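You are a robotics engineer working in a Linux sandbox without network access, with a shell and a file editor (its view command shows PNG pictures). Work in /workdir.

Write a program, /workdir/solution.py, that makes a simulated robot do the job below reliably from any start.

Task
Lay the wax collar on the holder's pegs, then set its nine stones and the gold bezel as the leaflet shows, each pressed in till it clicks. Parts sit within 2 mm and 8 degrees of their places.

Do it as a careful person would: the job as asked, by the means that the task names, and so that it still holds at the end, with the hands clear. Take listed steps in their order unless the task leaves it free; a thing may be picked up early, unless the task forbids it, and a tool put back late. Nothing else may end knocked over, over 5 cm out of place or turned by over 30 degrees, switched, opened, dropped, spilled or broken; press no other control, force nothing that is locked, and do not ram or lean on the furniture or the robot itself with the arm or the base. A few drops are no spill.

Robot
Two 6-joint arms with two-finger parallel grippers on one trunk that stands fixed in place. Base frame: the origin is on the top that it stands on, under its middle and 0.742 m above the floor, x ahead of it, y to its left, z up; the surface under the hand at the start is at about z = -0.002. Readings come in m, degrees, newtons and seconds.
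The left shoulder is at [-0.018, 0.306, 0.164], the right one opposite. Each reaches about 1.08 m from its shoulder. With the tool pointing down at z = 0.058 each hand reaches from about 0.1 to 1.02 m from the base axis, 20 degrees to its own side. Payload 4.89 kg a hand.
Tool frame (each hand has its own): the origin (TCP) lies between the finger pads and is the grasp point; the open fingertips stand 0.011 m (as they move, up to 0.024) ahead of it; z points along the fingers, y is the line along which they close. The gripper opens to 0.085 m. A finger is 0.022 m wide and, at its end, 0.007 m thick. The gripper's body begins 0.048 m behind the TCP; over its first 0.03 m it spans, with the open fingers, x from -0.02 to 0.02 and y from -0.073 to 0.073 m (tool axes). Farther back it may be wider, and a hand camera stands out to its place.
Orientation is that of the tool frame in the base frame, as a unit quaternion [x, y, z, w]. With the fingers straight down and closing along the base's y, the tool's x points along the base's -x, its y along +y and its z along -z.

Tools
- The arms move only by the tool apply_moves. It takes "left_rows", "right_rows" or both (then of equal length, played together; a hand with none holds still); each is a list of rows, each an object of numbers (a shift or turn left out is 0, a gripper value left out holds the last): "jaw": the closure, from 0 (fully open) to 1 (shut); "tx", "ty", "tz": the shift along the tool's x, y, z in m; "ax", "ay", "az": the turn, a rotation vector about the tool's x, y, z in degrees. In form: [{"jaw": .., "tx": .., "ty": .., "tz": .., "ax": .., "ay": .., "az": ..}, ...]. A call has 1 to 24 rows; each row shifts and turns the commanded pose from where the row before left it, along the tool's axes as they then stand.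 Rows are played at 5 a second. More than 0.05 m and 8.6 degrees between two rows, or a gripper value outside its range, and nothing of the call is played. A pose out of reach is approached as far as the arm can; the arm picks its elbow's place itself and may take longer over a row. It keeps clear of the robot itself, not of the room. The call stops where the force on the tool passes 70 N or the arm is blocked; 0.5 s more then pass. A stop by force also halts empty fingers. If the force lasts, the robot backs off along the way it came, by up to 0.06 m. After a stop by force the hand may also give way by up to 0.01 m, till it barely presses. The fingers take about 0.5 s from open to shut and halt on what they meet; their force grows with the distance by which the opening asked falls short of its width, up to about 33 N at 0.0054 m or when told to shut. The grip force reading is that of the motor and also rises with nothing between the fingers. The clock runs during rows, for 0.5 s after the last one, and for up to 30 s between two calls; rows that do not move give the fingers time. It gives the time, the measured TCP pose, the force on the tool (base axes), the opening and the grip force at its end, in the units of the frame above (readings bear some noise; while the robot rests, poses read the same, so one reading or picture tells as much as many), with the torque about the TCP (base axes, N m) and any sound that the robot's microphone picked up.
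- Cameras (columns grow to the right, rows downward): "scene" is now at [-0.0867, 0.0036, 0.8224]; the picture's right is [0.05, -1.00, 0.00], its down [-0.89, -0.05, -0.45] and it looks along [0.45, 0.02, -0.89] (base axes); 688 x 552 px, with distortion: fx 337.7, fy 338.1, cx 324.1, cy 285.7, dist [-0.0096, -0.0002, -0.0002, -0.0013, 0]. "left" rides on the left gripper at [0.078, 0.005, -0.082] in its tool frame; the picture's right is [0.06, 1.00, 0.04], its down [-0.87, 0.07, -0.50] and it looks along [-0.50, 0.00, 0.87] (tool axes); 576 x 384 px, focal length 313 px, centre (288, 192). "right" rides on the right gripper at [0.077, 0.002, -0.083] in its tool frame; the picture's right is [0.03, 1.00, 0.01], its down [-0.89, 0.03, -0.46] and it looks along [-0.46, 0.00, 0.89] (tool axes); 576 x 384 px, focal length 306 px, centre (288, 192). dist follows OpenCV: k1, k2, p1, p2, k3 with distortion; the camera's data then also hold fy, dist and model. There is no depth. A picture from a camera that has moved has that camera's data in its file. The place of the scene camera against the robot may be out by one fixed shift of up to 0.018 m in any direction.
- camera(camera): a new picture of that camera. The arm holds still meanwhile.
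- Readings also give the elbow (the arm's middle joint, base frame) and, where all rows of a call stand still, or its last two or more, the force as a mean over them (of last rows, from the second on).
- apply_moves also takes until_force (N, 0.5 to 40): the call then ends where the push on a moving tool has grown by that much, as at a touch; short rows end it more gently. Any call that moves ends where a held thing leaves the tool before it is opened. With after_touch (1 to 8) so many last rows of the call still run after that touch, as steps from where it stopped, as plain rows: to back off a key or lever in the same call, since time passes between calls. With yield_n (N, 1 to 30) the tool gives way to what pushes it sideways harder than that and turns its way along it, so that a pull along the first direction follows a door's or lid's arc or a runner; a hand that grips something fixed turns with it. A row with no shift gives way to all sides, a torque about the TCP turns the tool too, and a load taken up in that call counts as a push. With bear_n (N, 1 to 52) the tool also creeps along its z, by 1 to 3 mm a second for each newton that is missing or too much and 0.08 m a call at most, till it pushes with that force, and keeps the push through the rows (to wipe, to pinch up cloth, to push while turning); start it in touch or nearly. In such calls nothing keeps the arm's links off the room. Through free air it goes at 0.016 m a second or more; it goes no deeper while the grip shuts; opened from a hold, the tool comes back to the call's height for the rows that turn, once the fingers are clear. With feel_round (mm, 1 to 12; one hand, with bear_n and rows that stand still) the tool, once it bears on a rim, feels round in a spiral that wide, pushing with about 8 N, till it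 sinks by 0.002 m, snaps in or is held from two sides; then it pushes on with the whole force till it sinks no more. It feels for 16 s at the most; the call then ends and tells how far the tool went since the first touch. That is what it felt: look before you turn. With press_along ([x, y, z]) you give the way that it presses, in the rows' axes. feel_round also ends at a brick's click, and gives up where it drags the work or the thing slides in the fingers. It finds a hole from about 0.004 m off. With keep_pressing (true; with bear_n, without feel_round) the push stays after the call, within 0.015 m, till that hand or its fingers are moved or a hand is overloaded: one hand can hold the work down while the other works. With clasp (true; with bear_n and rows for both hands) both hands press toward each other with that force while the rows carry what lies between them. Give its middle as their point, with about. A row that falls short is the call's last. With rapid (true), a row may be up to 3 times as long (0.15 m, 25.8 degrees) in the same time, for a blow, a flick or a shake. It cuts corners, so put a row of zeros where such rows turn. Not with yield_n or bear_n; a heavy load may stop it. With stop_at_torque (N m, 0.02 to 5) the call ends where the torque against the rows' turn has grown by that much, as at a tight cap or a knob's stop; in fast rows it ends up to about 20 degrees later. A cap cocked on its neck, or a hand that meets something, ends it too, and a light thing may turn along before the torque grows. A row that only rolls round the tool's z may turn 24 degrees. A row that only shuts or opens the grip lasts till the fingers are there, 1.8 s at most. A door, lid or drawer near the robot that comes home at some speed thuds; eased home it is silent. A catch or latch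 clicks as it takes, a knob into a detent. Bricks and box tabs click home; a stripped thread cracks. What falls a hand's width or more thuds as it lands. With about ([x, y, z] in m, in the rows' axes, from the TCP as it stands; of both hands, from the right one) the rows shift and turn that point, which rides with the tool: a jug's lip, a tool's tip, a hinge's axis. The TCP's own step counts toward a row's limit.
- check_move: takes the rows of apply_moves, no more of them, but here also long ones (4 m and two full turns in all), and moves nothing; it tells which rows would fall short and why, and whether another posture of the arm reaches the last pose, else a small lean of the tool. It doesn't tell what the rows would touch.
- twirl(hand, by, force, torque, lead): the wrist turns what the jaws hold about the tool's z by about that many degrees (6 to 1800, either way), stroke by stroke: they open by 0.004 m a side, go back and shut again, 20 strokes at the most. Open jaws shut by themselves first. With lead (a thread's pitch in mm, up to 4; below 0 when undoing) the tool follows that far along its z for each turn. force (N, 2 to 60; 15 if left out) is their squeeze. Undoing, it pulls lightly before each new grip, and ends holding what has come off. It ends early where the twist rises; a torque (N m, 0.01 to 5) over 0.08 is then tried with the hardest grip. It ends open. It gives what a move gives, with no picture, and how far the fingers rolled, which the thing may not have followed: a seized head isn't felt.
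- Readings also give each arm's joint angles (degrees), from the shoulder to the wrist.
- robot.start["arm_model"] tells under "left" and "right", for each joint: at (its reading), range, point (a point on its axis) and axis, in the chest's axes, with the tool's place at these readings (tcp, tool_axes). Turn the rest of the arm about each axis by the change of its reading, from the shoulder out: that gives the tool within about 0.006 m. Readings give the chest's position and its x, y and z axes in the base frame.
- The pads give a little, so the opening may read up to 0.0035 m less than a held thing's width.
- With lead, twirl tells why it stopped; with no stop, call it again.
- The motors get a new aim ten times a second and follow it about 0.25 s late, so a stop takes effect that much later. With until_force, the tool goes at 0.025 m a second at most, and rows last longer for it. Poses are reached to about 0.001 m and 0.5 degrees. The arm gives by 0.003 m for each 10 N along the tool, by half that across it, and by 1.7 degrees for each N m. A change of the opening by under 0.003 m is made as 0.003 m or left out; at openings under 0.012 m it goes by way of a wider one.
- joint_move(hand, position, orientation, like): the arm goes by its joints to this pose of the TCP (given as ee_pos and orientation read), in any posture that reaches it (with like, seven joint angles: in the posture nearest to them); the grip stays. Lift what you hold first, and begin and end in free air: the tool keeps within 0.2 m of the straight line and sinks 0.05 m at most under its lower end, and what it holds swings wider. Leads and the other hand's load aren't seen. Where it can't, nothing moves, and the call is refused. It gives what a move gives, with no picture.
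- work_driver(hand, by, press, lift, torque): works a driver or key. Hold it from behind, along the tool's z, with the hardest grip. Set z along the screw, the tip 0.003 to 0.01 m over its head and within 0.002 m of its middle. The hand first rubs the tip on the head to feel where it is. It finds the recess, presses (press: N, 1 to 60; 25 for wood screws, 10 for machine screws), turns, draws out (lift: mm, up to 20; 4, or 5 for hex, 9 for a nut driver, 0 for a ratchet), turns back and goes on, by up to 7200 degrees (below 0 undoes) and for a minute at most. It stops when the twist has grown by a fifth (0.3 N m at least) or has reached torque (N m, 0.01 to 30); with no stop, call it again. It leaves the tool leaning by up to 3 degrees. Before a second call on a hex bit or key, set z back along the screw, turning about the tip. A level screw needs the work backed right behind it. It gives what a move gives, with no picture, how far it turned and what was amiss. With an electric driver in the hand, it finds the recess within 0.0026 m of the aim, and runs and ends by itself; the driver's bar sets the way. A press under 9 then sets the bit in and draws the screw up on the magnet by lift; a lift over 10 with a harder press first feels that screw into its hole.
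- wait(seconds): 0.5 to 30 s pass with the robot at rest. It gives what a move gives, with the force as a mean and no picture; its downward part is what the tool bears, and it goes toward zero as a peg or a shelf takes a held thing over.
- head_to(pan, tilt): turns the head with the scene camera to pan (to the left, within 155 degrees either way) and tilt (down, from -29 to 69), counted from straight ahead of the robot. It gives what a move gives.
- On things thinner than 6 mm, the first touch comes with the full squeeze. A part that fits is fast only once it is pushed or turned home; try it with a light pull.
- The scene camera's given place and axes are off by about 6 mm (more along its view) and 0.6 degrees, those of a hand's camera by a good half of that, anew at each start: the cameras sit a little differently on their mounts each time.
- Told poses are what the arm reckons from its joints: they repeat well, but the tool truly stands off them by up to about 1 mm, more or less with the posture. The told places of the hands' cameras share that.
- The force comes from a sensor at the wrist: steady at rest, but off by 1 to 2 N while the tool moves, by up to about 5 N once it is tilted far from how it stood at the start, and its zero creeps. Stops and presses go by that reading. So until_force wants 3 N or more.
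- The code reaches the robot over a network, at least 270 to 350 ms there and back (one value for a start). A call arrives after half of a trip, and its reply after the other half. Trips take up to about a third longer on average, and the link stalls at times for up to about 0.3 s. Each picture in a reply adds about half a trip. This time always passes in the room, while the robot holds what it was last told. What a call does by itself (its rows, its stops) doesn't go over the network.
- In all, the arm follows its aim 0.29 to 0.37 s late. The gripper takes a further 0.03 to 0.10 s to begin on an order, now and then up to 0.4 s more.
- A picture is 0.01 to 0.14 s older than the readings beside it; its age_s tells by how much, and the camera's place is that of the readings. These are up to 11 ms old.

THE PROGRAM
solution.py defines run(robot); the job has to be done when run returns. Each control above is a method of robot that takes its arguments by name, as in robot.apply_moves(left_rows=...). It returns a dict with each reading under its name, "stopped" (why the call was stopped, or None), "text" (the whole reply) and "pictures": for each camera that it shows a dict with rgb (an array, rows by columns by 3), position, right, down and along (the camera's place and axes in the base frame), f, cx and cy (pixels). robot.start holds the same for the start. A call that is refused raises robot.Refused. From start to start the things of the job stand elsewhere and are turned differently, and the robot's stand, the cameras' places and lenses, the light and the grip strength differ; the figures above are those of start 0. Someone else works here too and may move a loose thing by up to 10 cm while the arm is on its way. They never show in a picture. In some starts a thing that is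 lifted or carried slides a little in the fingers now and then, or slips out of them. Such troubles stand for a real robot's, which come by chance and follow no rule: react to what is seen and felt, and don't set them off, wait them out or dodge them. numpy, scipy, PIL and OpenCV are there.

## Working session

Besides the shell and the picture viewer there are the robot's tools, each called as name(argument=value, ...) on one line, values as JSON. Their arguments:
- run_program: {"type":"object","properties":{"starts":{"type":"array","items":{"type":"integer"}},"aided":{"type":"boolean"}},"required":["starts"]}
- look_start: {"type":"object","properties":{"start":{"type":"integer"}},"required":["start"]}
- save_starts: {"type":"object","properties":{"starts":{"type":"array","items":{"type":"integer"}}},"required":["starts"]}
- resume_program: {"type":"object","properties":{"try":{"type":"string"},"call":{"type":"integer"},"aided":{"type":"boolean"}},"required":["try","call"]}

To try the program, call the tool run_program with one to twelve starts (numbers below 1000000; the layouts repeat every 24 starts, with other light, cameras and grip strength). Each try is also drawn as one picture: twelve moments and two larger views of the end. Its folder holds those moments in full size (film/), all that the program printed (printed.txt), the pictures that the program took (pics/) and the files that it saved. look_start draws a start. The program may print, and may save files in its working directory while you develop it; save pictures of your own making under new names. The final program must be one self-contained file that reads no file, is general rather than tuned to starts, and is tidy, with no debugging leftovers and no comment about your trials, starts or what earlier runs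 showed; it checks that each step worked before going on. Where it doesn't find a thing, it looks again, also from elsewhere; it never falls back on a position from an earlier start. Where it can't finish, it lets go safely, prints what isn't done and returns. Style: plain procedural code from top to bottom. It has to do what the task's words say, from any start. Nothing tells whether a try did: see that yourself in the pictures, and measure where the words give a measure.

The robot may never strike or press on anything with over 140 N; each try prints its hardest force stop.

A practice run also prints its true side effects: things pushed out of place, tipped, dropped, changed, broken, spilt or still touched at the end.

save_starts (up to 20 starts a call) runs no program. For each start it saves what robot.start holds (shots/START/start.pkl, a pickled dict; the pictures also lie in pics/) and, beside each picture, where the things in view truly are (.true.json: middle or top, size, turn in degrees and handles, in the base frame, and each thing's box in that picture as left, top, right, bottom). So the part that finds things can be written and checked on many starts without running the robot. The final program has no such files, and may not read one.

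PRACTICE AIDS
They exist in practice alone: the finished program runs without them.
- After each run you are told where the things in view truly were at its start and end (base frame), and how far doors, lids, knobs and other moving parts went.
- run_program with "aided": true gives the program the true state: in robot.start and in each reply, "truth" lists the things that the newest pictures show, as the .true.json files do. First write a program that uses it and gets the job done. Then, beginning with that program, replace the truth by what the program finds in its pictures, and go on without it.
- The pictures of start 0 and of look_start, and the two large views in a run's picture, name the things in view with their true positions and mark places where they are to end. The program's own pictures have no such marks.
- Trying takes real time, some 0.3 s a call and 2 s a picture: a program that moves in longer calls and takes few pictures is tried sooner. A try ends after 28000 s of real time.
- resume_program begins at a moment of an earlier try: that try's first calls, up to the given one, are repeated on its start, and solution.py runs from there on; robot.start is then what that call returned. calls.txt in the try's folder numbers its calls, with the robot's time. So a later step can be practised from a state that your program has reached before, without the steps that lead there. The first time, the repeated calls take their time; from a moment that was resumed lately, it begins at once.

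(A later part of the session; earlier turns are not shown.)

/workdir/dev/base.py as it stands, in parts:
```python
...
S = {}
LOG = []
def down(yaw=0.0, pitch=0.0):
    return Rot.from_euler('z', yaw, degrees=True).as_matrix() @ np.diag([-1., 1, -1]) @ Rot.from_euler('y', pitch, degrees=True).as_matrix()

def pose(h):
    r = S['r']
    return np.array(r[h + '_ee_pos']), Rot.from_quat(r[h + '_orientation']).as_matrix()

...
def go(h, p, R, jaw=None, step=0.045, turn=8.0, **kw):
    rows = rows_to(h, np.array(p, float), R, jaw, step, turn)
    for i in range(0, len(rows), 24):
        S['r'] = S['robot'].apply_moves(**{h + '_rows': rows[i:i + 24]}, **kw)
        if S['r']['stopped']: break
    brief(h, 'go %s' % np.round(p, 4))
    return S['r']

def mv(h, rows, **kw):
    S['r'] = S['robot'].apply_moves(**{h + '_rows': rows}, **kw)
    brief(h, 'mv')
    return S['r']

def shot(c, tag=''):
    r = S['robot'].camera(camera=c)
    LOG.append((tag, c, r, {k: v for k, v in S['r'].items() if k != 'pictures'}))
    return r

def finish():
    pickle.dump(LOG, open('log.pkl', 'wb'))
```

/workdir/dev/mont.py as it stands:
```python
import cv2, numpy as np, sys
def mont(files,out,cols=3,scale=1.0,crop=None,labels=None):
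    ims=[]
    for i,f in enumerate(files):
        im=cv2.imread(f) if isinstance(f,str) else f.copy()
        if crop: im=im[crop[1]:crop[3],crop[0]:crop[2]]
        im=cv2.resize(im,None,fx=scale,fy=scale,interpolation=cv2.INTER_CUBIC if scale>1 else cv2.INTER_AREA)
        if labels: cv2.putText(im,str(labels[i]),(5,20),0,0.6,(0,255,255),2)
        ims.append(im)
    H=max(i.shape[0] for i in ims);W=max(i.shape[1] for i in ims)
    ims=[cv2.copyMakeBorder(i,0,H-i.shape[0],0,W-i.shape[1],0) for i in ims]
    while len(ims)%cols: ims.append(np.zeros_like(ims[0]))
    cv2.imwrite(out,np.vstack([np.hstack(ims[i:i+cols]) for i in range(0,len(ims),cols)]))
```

View /workdir/view/a.png

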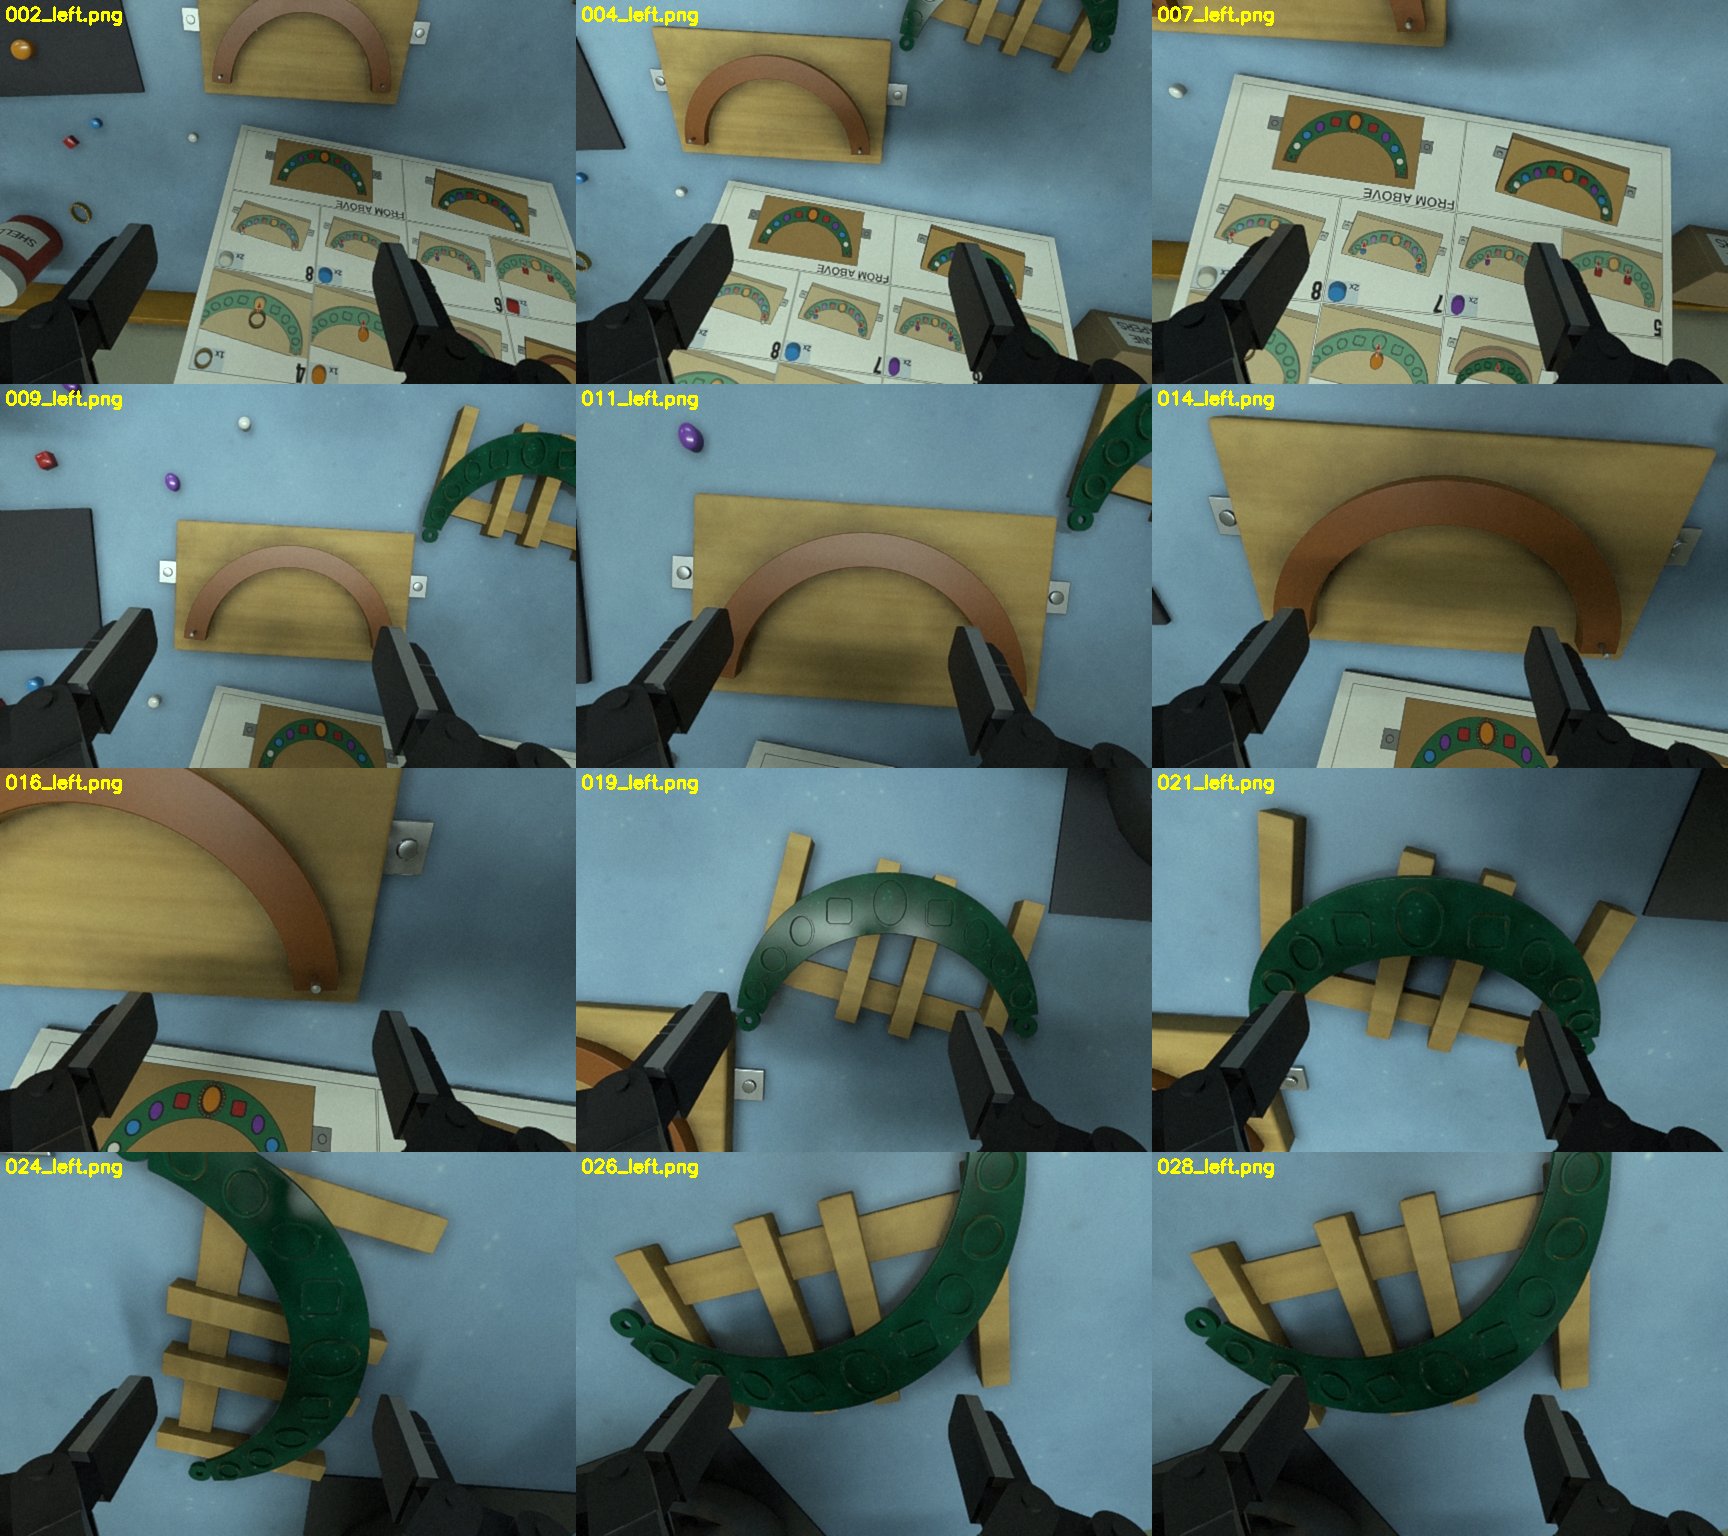

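View /workdir/view/b.png

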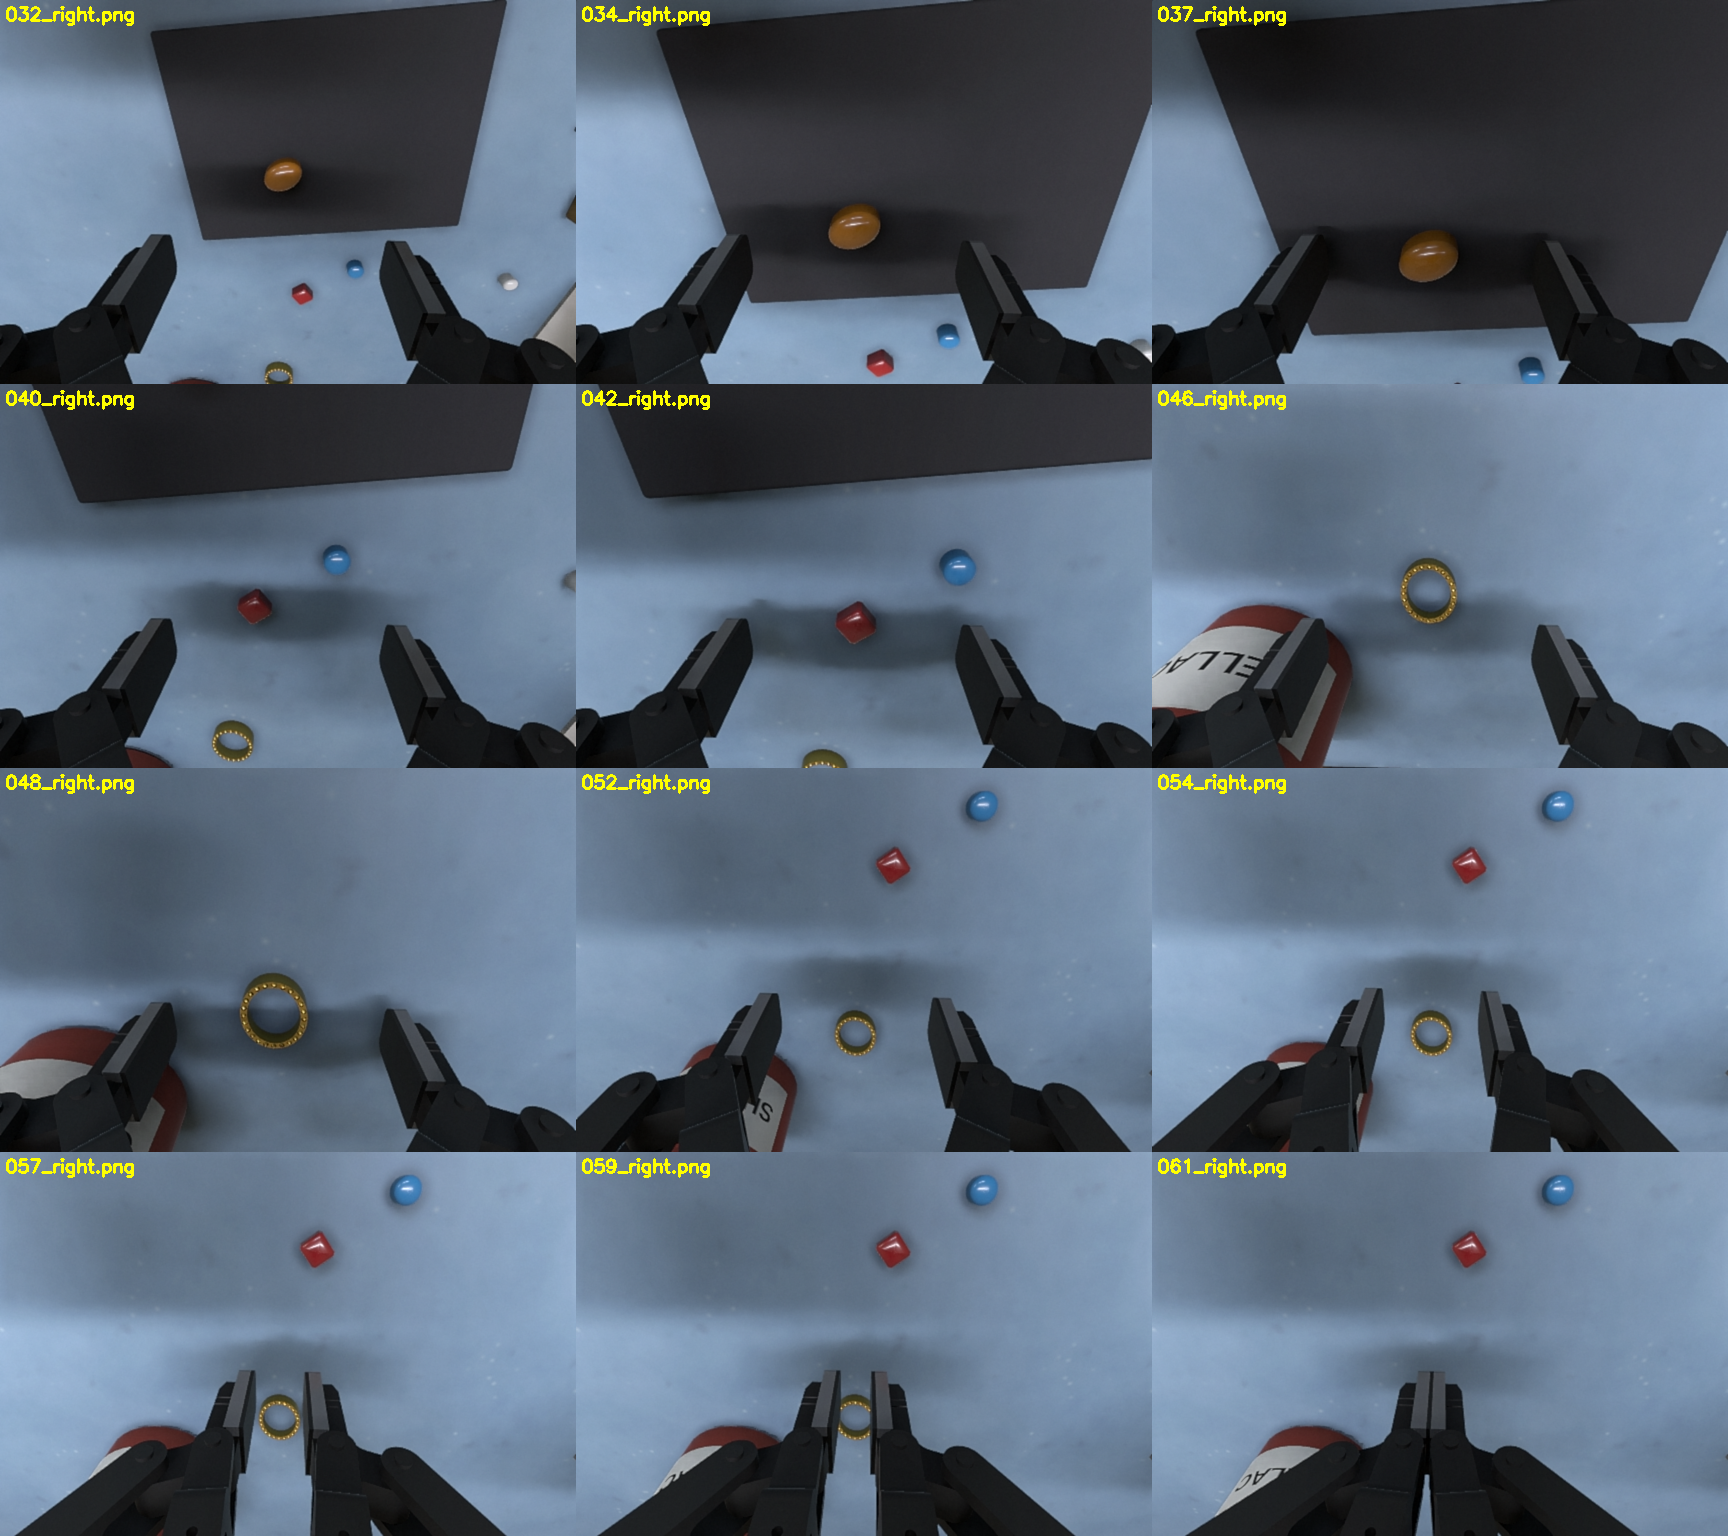

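```bash
cd /workdir/dev && python3 -c "
from mont import *
P='../runs/004_start0/pics/'
def c(n,x,y,w,h,s,g=1):
    im=cv2.imread(P+n+'.png')[y:y+h,x:x+w]
    im=(255*(im/255.)**g).astype(np.uint8)
    return cv2.resize(im,None,fx=s,fy=s,interpolation=cv2.INTER_CUBIC)
mont([c('028_left',20,130,200,150,4,.6),c('028_left',200,110,200,150,4,.6),c('019_left',150,80,320,240,2.5,.7),c('014_left',410,220,80,60,10,.8),c('048_right',220,195,120,90,6.6,.8),c('037_right',220,210,120,90,6.6,.8)],'../view/a.png',2)
"
```

```text
(no output)
```

View /workdir/view/a.png

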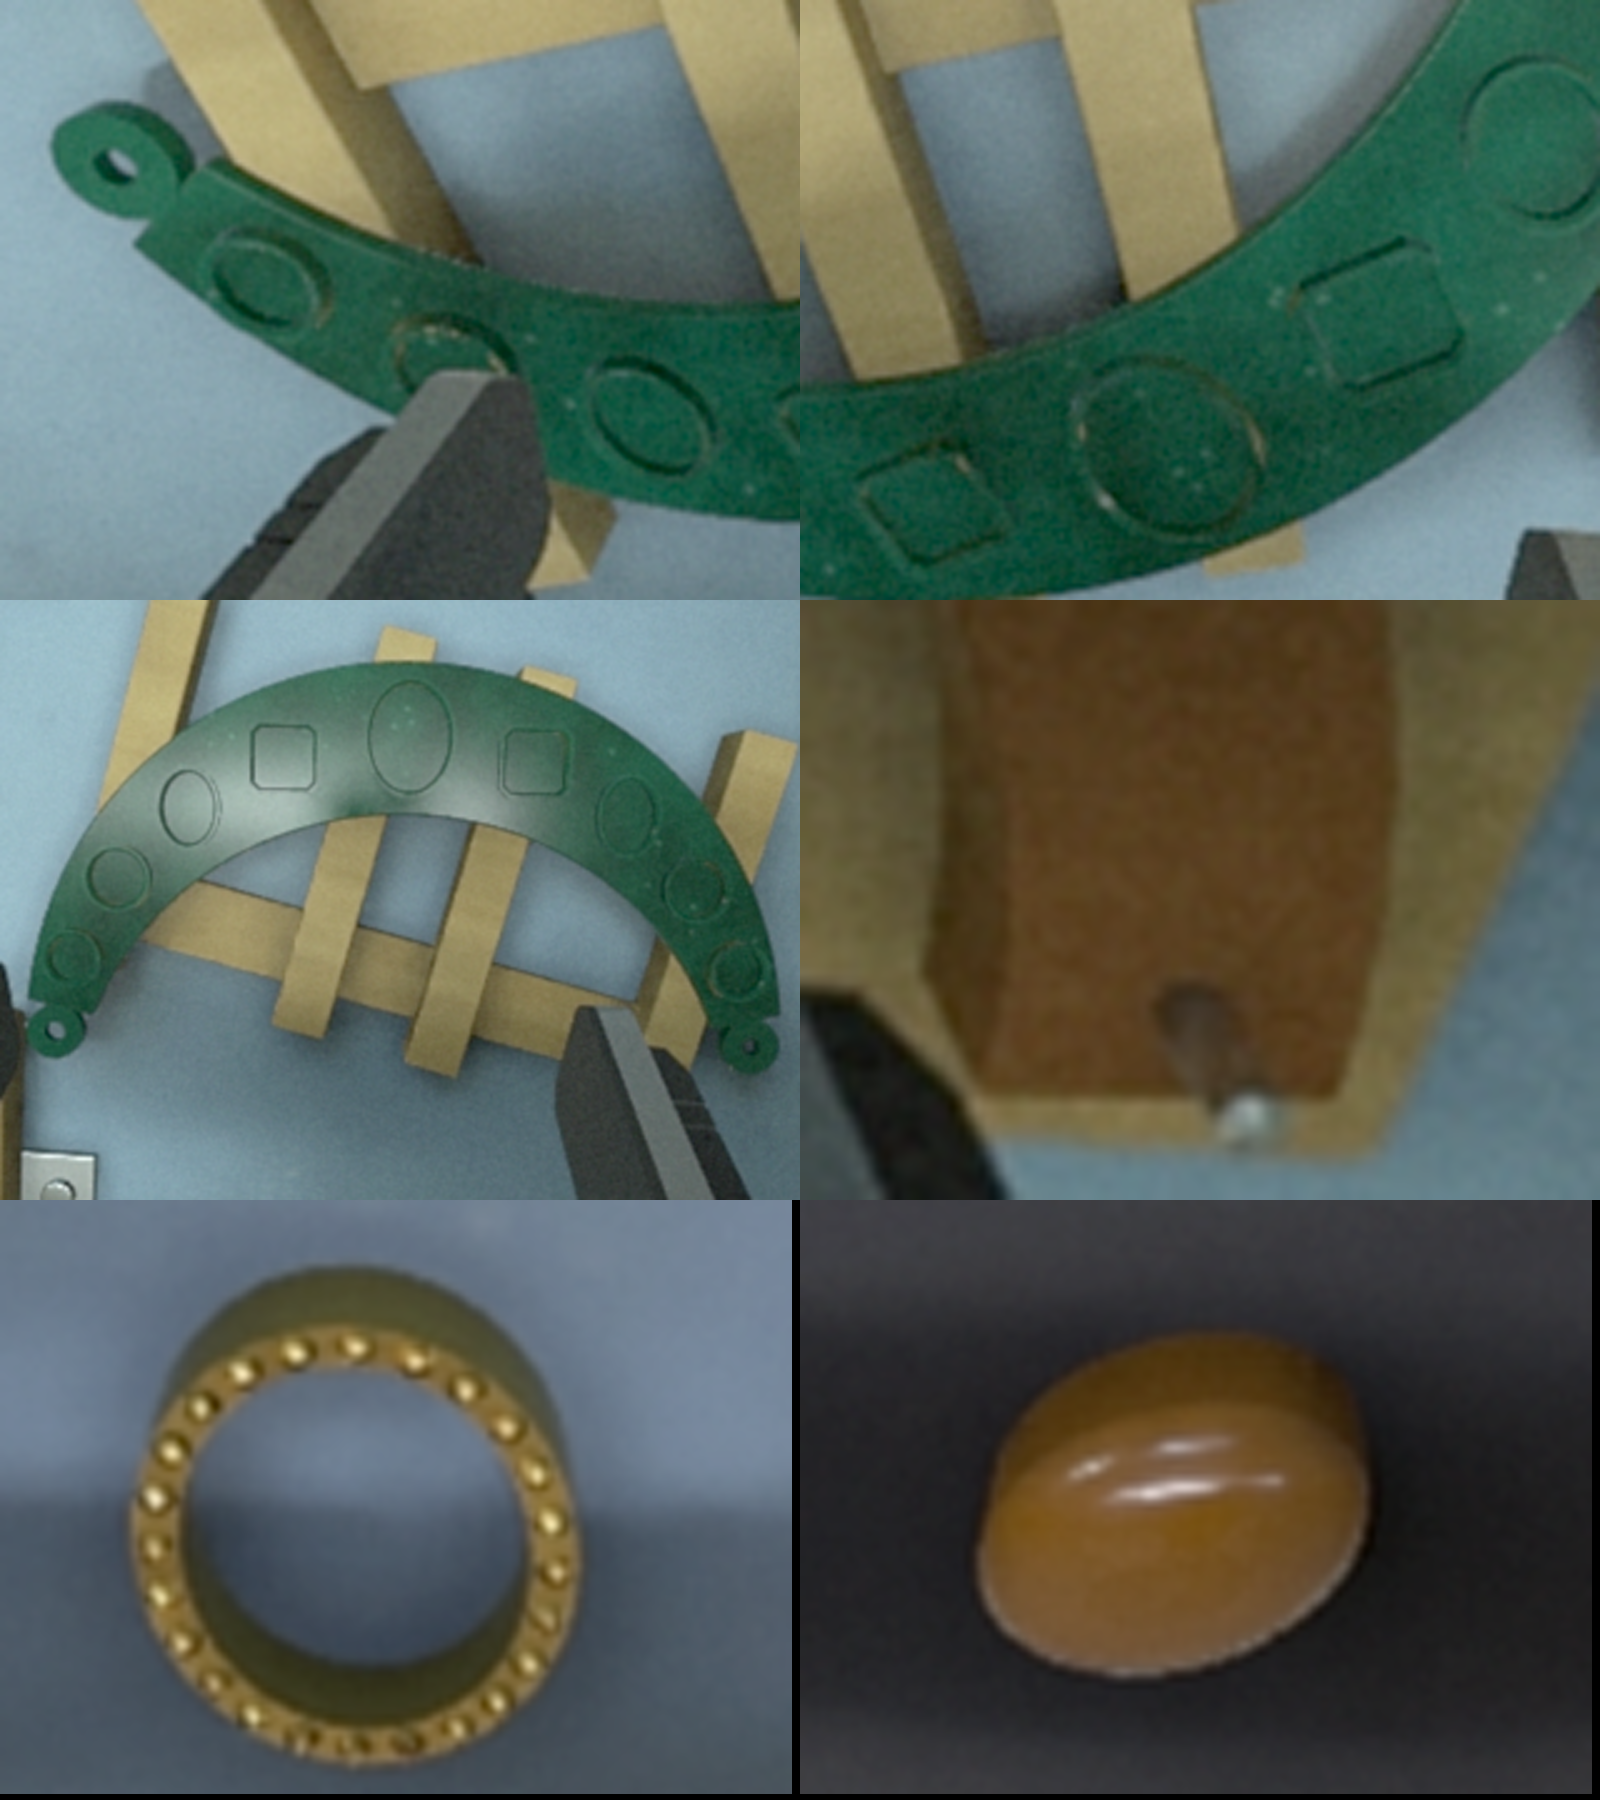

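```bash
cd /workdir && cat >> dev/base.py <<'E'

def mount(h):
    st = S['robot'].start if 'st' not in S else S['st']
    p = st['pictures'][h]
    R = Rot.from_quat(st[h + '_orientation']).as_matrix()
    return R.T @ (np.array(p['position']) - st[h + '_ee_pos']), R.T @ np.array([p['right'], p['down'], p['along']]).T

def look_at(h, P, yaw, pitch, d, tag='', v=-0.15, roll=0, jaw=None):
    c, Rc = mount(h)
    R = down(yaw, pitch) @ Rot.from_euler('x', roll, degrees=True).as_matrix()
    p = np.array(P) - R @ (c + d * Rc @ np.array([0, v, 1]))
    go(h, p, R, jaw=jaw)
    return shot(h, tag)
E
cat dev/base.py > solution.py; cat >> solution.py <<'E'

def run(robot):
    S['robot'] = robot; S['r'] = robot.start
    LOG.append(('start', None, robot.start, None))
    H = [0.305, 0.0, 0.02]
    for h, sg in (('left', 1), ('right', -1)):
        p, R = pose(h)
        go(h, [p[0], p[1], 0.36], R)
        go(h, [0.36, 0.3 * sg, 0.36], down())
        go(h, [0.33, 0.5 * sg, 0.12], down(0, 0))
        for j in (0, 0.3, 0.6, 0.8, 1.0):
            mv(h, [dict(jaw=j)]); shot(h, 'fingers')
        go(h, [0.36, 0.35 * sg, 0.2], down(), jaw=0)
    for h, sg in (('left', 1), ('right', -1)):
        go(h, [0.3, 0.0, 0.2], down())
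        for yaw, pitch, d, roll in ((0, 25, 0.26, 0), (0, 25, 0.18, 0), (0, 0, 0.18, 0), (0, -20, 0.19, 0), (0, 10, 0.2, 20), (0, 10, 0.2, -20), (50, 0, 0.2, 0), (100, 0, 0.21, 0), (90, 25, 0.24, 0), (0, 0, 0.24, 0), (-50, 0, 0.2, 0), (-90, 25, 0.24, 0), (-110, 0, 0.21, 0), (-170, 0, 0.19, 0), (-170, 25, 0.19, 0), (-90, 0, 0.3, 0)):
            look_at(h, H, yaw * sg, pitch, d, 'holder', roll=roll)
        go(h, [0.3, 0.0, 0.1], down(), jaw=1)
        go(h, [0.33, 0.0, 0.06], down(), jaw=1)
        go(h, [0.33, 0.0, 0.0], down(), until_force=4); shot(h, 'touch')
        go(h, [0.33, 0.0, 0.1], down(), jaw=0)
        if h == 'left':
            go(h, [0.36, 0.35 * sg, 0.2], down())
            go(h, [0.40, 0.55 * sg, 0.3], down())
    h = 'right'
    C = [0.194, 0.22, 0.016]
    for yaw, pitch, d, roll in ((0, 25, 0.17, 0), (0, 0, 0.17, 0), (0, -15, 0.17, 0), (50, 0, 0.18, 0), (90, 0, 0.2, 0), (90, 25, 0.22, 0), (130, 0, 0.18, 0), (180, 0, 0.17, 0), (180, 25, 0.17, 0), (180, -25, 0.17, 0)):
        look_at(h, C, yaw, pitch, d, 'collar', roll=roll)
    for P in ([0.16, 0.22, 0.016], [0.2, 0.15, 0.016], [0.2, 0.28, 0.016]):
        for pitch in (25, -10):
            look_at(h, P, 180, pitch, 0.145, 'collar')
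    go(h, [0.3, 0.0, 0.15], down(90))
    go(h, [0.33, -0.2, 0.15], down(0))
    for tag, P in (('large', [0.338, -0.301, 0.01]), ('square', [0.449, -0.284, 0.003]), ('white', [0.429, -0.12, 0.003]), ('oval', [0.209, -0.11, 0.003]), ('bezel', [0.564, -0.302, 0.002])):
        p, R = pose(h); go(h, p + [0, 0, 0.06], down())
        for yaw, pitch, d in ((0, 25, 0.15), (0, 0, 0.15), (0, -35, 0.16), (-70, -35, 0.16), (-70, 0, 0.15)):
            if tag == 'white': yaw = -yaw
            look_at(h, P, yaw, pitch, d, tag, v=0.0)
    finish()
    print(' ' * 3000)
E
```

```text
(no output)
```

run_program(starts=[0,24,48])

```text
start 0: the program ran to its end; ended at 255 s after 195 calls; force stops 0; side effects: none; picture: runs/005_start0/film.png
truly, at the start (base frame, m): wax collar model middle [0.194, 0.22, 0.015], turned -87.0 degrees; large oval stone middle [0.338, -0.301, 0.01], turned 32.0 degrees; square stone middle [0.198, -0.231, 0.003], turned -154.0 degrees; square stone middle [0.449, -0.284, 0.003], turned -54.0 degrees; small oval stone middle [0.209, -0.11, 0.003], turned 107.0 degrees; small oval stone middle [0.128, -0.207, 0.003], turned -35.0 degrees; round stone middle [0.421, -0.243, 0.003], turned -153.0 degrees; small round stone middle [0.429, -0.12, 0.003], turned -3.0 degrees; beaded bezel middle [0.564, -0.302, 0.002], turned 96.0 degrees; leaflet middle [0.527, 0.138, 0.13], turned -97.0 degrees; shellac jar middle [0.619, -0.39, 0.049], turned -99.0 degrees; stone sorting board middle [0.318, -0.275, 0.001], turned -84.0 degrees
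truly, at the end (base frame, m): wax collar model middle [0.194, 0.22, 0.015], turned -87.0 degrees; large oval stone middle [0.338, -0.301, 0.01], turned 32.0 degrees; square stone middle [0.198, -0.231, 0.003], turned -154.0 degrees; square stone middle [0.449, -0.284, 0.003], turned -54.0 degrees; small oval stone middle [0.209, -0.11, 0.003], turned 107.0 degrees; small oval stone middle [0.128, -0.207, 0.003], turned -35.0 degrees; small round stone middle [0.429, -0.12, 0.003], turned -3.0 degrees; beaded bezel middle [0.564, -0.302, 0.002], turned 96.0 degrees; shellac jar middle [0.65, -0.42, 0.049], turned -110.0 degrees; stone sorting board middle [0.318, -0.275, 0.001], turned -84.0 degrees; stone paper carton middle [0.636, 0.517, 0.033], turned -98.0 degrees

start 24: the program ran to its end; ended at 273 s after 195 calls; force stops 0; side effects: none; picture: runs/005_start24/film.png
truly, at the start (base frame, m): wax collar model middle [0.194, 0.22, 0.015], turned -87.0 degrees; large oval stone middle [0.338, -0.301, 0.01], turned 32.0 degrees; square stone middle [0.198, -0.231, 0.003], turned -154.0 degrees; square stone middle [0.449, -0.284, 0.003], turned -54.0 degrees; small oval stone middle [0.209, -0.11, 0.003], turned 107.0 degrees; small oval stone middle [0.128, -0.207, 0.003], turned -35.0 degrees; round stone middle [0.421, -0.243, 0.003], turned -153.0 degrees; small round stone middle [0.429, -0.12, 0.003], turned -3.0 degrees; beaded bezel middle [0.564, -0.302, 0.002], turned 96.0 degrees; leaflet middle [0.527, 0.138, 0.13], turned -97.0 degrees; shellac jar middle [0.619, -0.39, 0.049], turned -99.0 degrees; stone sorting board middle [0.318, -0.275, 0.001], turned -84.0 degrees; talc jar middle [0.638, -0.782, 0.049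], turned -63.0 degrees
truly, at the end (base frame, m): wax collar model middle [0.194, 0.22, 0.015], turned -87.0 degrees; large oval stone middle [0.295, -0.243, 0.01], turned 33.0 degrees; square stone middle [0.198, -0.231, 0.003], turned -154.0 degrees; square stone middle [0.449, -0.284, 0.003], turned -54.0 degrees; small oval stone middle [0.209, -0.11, 0.003], turned 107.0 degrees; small oval stone middle [0.128, -0.207, 0.003], turned -35.0 degrees; small round stone middle [0.429, -0.12, 0.003], turned -3.0 degrees; beaded bezel middle [0.564, -0.302, 0.002], turned 96.0 degrees; shellac jar middle [0.628, -0.402, 0.049], turned -104.0 degrees; stone sorting board middle [0.318, -0.275, 0.001], turned -84.0 degrees; stone paper carton middle [0.636, 0.517, 0.033], turned -98.0 degrees

start 48: the program ran to its end; ended at 267 s after 195 calls; force stops 0; side effects: shellac jar was pushed out of place; pressed on wally- with the arm or base; picture: runs/005_start48/film.png
truly, at the start (base frame, m): wax collar model middle [0.194, 0.22, 0.015], turned -87.0 degrees; large oval stone middle [0.338, -0.301, 0.01], turned 32.0 degrees; square stone middle [0.198, -0.231, 0.003], turned -154.0 degrees; square stone middle [0.449, -0.284, 0.003], turned -54.0 degrees; small oval stone middle [0.209, -0.11, 0.003], turned 107.0 degrees; small oval stone middle [0.128, -0.207, 0.003], turned -35.0 degrees; round stone middle [0.421, -0.243, 0.003], turned -153.0 degrees; beaded bezel middle [0.564, -0.302, 0.002], turned 96.0 degrees; leaflet middle [0.527, 0.138, 0.13], turned -97.0 degrees; shellac jar middle [0.619, -0.39, 0.049], turned -99.0 degrees; talc jar middle [0.638, -0.782, 0.049], turned -63.0 degrees; rubber pad middle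 [0.385, -0.836, 0.014], turned -103.0 degrees; wooden block middle [0.385, -0.836, 0.005], turned -103.0 degrees; stone sorting board middle [0.318, -0.275, 0.001], turned -84.0 degrees
truly, at the end (base frame, m): wax collar model middle [0.194, 0.22, 0.015], turned -87.0 degrees; large oval stone middle [0.338, -0.301, 0.01], turned 32.0 degrees; square stone middle [0.198, -0.231, 0.003], turned -154.0 degrees; square stone middle [0.449, -0.284, 0.003], turned -54.0 degrees; small oval stone middle [0.209, -0.11, 0.003], turned 107.0 degrees; small oval stone middle [0.128, -0.207, 0.003], turned -35.0 degrees; small round stone middle [0.429, -0.12, 0.003], turned -3.0 degrees; beaded bezel middle [0.564, -0.302, 0.002], turned 96.0 degrees; shellac jar middle [0.662, -0.419, 0.049], turned -104.0 degrees; stone sorting board middle [0.318, -0.275, 0.001], turned -84.0 degrees; stone paper carton middle [0.636, 0.517, 0.033], turned -98.0 degrees
```

```bash
cd /workdir; ls runs; grep -h -v "None None" runs/00[5-9]*/printed.txt | cut -c1-330
```

```text
003_start3
004_start0
005_start0
005_start24
005_start48
go [0.33 0.   0.  ] t 84.0 [0.3297, 0.0001, 0.0391] [-0.003, 1.0, -0.002, 0.003] F [0.4, 0.5, 1.7] T [-0.1, 0.01, 0.0] open 0.0 26.1 q [41.7, 16.1, 0.0, 122.1, 138.5, 90.1, 42.1] stopped in row 1 (left hand): the force on the tool changed by as much as was asked; the commanded pose now lies on the row's line, as far along as the
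go [0.33 0.   0.  ] t 141.7 [0.3299, 0.0001, 0.039] [0.002, 1.0, 0.0, -0.001] F [0.4, -0.8, 1.6] T [0.1, 0.04, 0.01] open 0.0 26.2 q [41.7, 16.2, 0.0, 121.7, 137.9, 89.9, 41.9] stopped in row 1 (right hand): the force on the tool changed by as much as was asked; the commanded pose now lies on the row's line, as far along as the 
go [ 0.5934 -0.3039  0.0444] t 244.1 [0.5739, -0.3012, 0.0438] [0.002, 0.976, 0.0, -0.217] F [0.1, -0.3, 0.1] T [0.06, 0.03, 0.0] open 0.0848 0.0 q [-1.5, 28.9, 0.0, 97.2, 101.1, 90.5, -1.2] stopped in row 10 (right hand): the arm was blocked (hand on something outside); the commanded pose is now the measured one None []
                                                                                                                                                                                                                                                                                                                                          
go [0.33 0.   0.  ] t 89.9 [0.3303, -0.0001, 0.039] [-0.002, 1.0, 0.001, 0.001] F [0.1, 0.0, 1.2] T [0.02, 0.02, 0.02] open 0.0 67.0 q [41.7, 16.2, 0.0, 121.7, 137.9, 90.1, 41.9] stopped in row 1 (left hand): the force on the tool changed by as much as was asked; the commanded pose now lies on the row's line, as far along as the
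go [0.33 0.   0.  ] t 150.8 [0.3304, -0.0, 0.039] [0.001, 1.0, 0.001, 0.002] F [0.7, 0.2, 1.1] T [-0.01, 0.07, 0.02] open 0.0 67.1 q [41.7, 16.2, 0.0, 121.9, 138.3, 90.0, 41.9] stopped in row 1 (right hand): the force on the tool changed by as much as was asked; the commanded pose now lies on the row's line, as far along as the 
go [ 0.6121 -0.2933  0.0465] t 260.9 [0.5761, -0.2828, 0.0522] [-0.001, 0.978, 0.0, -0.21] F [-1.0, -0.5, 1.7] T [0.04, -0.24, -0.05] open 0.0853 0.1 q [0.3, 28.5, 0.0, 96.2, 100.5, 89.9, 0.2] stopped in row 10 (right hand): the arm was blocked (hand on something outside); the commanded pose is now the measured one None []
                                                                                                                                                                                                                                                                                                                                          
go [0.33 0.   0.  ] t 88.8 [0.3299, 0.0007, 0.0386] [0.002, 1.0, 0.002, -0.002] F [0.5, 0.0, 2.0] T [-0.02, 0.04, 0.01] open 0.0 21.8 q [41.6, 16.2, 0.0, 121.7, 137.6, 90.0, 41.4] stopped in row 2 (left hand): the force on the tool changed by as much as was asked; the commanded pose now lies on the row's line, as far along as th
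go [0.33 0.   0.  ] t 149.1 [0.3305, -0.0002, 0.0383] [-0.001, 1.0, 0.002, 0.0] F [0.3, 0.8, 0.8] T [-0.06, -0.03, -0.01] open 0.0 22.4 q [41.5, 16.2, 0.0, 121.9, 138.2, 89.8, 41.4] stopped in row 2 (right hand): the force on the tool changed by as much as was asked; the commanded pose now lies on the row's line, as far along as
go [ 0.5988 -0.3153  0.044 ] t 255.8 [0.5739, -0.3117, 0.0462] [-0.001, 0.976, 0.001, -0.217] F [0.0, 0.5, 0.6] T [-0.01, -0.01, 0.02] open 0.0851 0.1 q [-2.5, 28.5, 0.0, 97.3, 100.7, 90.9, -2.3] stopped in row 10 (right hand): the arm was blocked (hand on something outside); the commanded pose is now the measured one None []
                                                                                                                                                                                                                                                                                                                                          
```

```bash
cd /workdir/dev && cat > geo.py <<'E'
import numpy as np, cv2, pickle
from scipy.spatial.transform import Rotation as Rot
from mont import mont
def load(run):
    L=pickle.load(open(f'/workdir/runs/{run}/log.pkl','rb'))
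    V=[]
    for tag,c,r,st in L:
        if tag=='start': continue
        p=r['pictures'][c]
        R=np.array([p['right'],p['down'],p['along']]).T
        u,_,vt=np.linalg.svd(R);R=u@vt
        v=dict(tag=tag,h=c,rgb=p['rgb'],R=R,c=np.array(p['position']),f=p['f'],cx=p['cx'],cy=p['cy'])
        if c!='scene':
            v.update(tp=np.array(st[c+'_ee_pos']),tR=Rot.from_quat(st[c+'_orientation']).as_matrix(),op=st[c+'_opening'],q=st[c+'_joint angles'])
        V.append(v)
    return V
def proj(v,P):
    q=(np.asarray(P)-v['c'])@v['R']
    return q[...,:2]/q[...,2:]*v['f']+[v['cx'],v['cy']]
def rect(v,z,x0,y0,w,h,res,yaw=0):
    a,b=np.meshgrid((np.arange(int(w/res))-w/res/2)*res,(np.arange(int(h/res))-h/res/2)*res)
    c,s=np.cos(np.radians(yaw)),np.sin(np.radians(yaw))
    b=-b
    P=np.dstack([x0+c*a-s*b,y0+s*a+c*b,np.full_like(a,z)])
    uv=proj(v,P).astype(np.float32)-0.5
    return cv2.remap(v['rgb'],uv[...,0],uv[...,1],cv2.INTER_CUBIC)[...,::-1].copy()
def grid(im,res,step=0.01):
    h,w=im.shape[:2]
    for k in range(-30,31):
        for j in range(-30,31):
            x=int(w/2+k*step/res);y=int(h/2+j*step/res)
            cv2.circle(im,(x,y),3 if k%5==0 and j%5==0 else 1,(0,0,255) if k==0 or j==0 else (255,255,255),-1)
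    return im
E
python3 -c "
from geo import *
V=load('005_start0')
for h in ('left','right'):
    M=np.array([np.r_[v['tR'].T@(v['c']-v['tp'])*1000,Rot.from_matrix(v['tR'].T@v['R']).as_rotvec(degrees=True)] for v in V if v['h']==h])
    print(h,M.mean(0).round(2),M.std(0).round(3))
H=[v for v in V if v['tag']=='holder'];C=[v for v in V if v['tag']=='collar']
r=0.0002
mont([grid(rect(H[14],0.025,0.305,0,0.28,0.15,r,-90),r),grid((255*(rect(C[8],0.017,0.194,0.22,0.28,0.13,r,-87)/255)**.6).astype(np.uint8),r)],'../view/a.png',1)
"
```

```text
left [ 78.48   4.6  -83.2  -22.33 -24.11  84.07] [0.174 0.292 0.244 0.092 0.089 0.055]
right [ 77.74   1.73 -82.11 -21.2  -21.7   86.53] [0.291 0.218 0.205 0.088 0.085 0.06 ]
```

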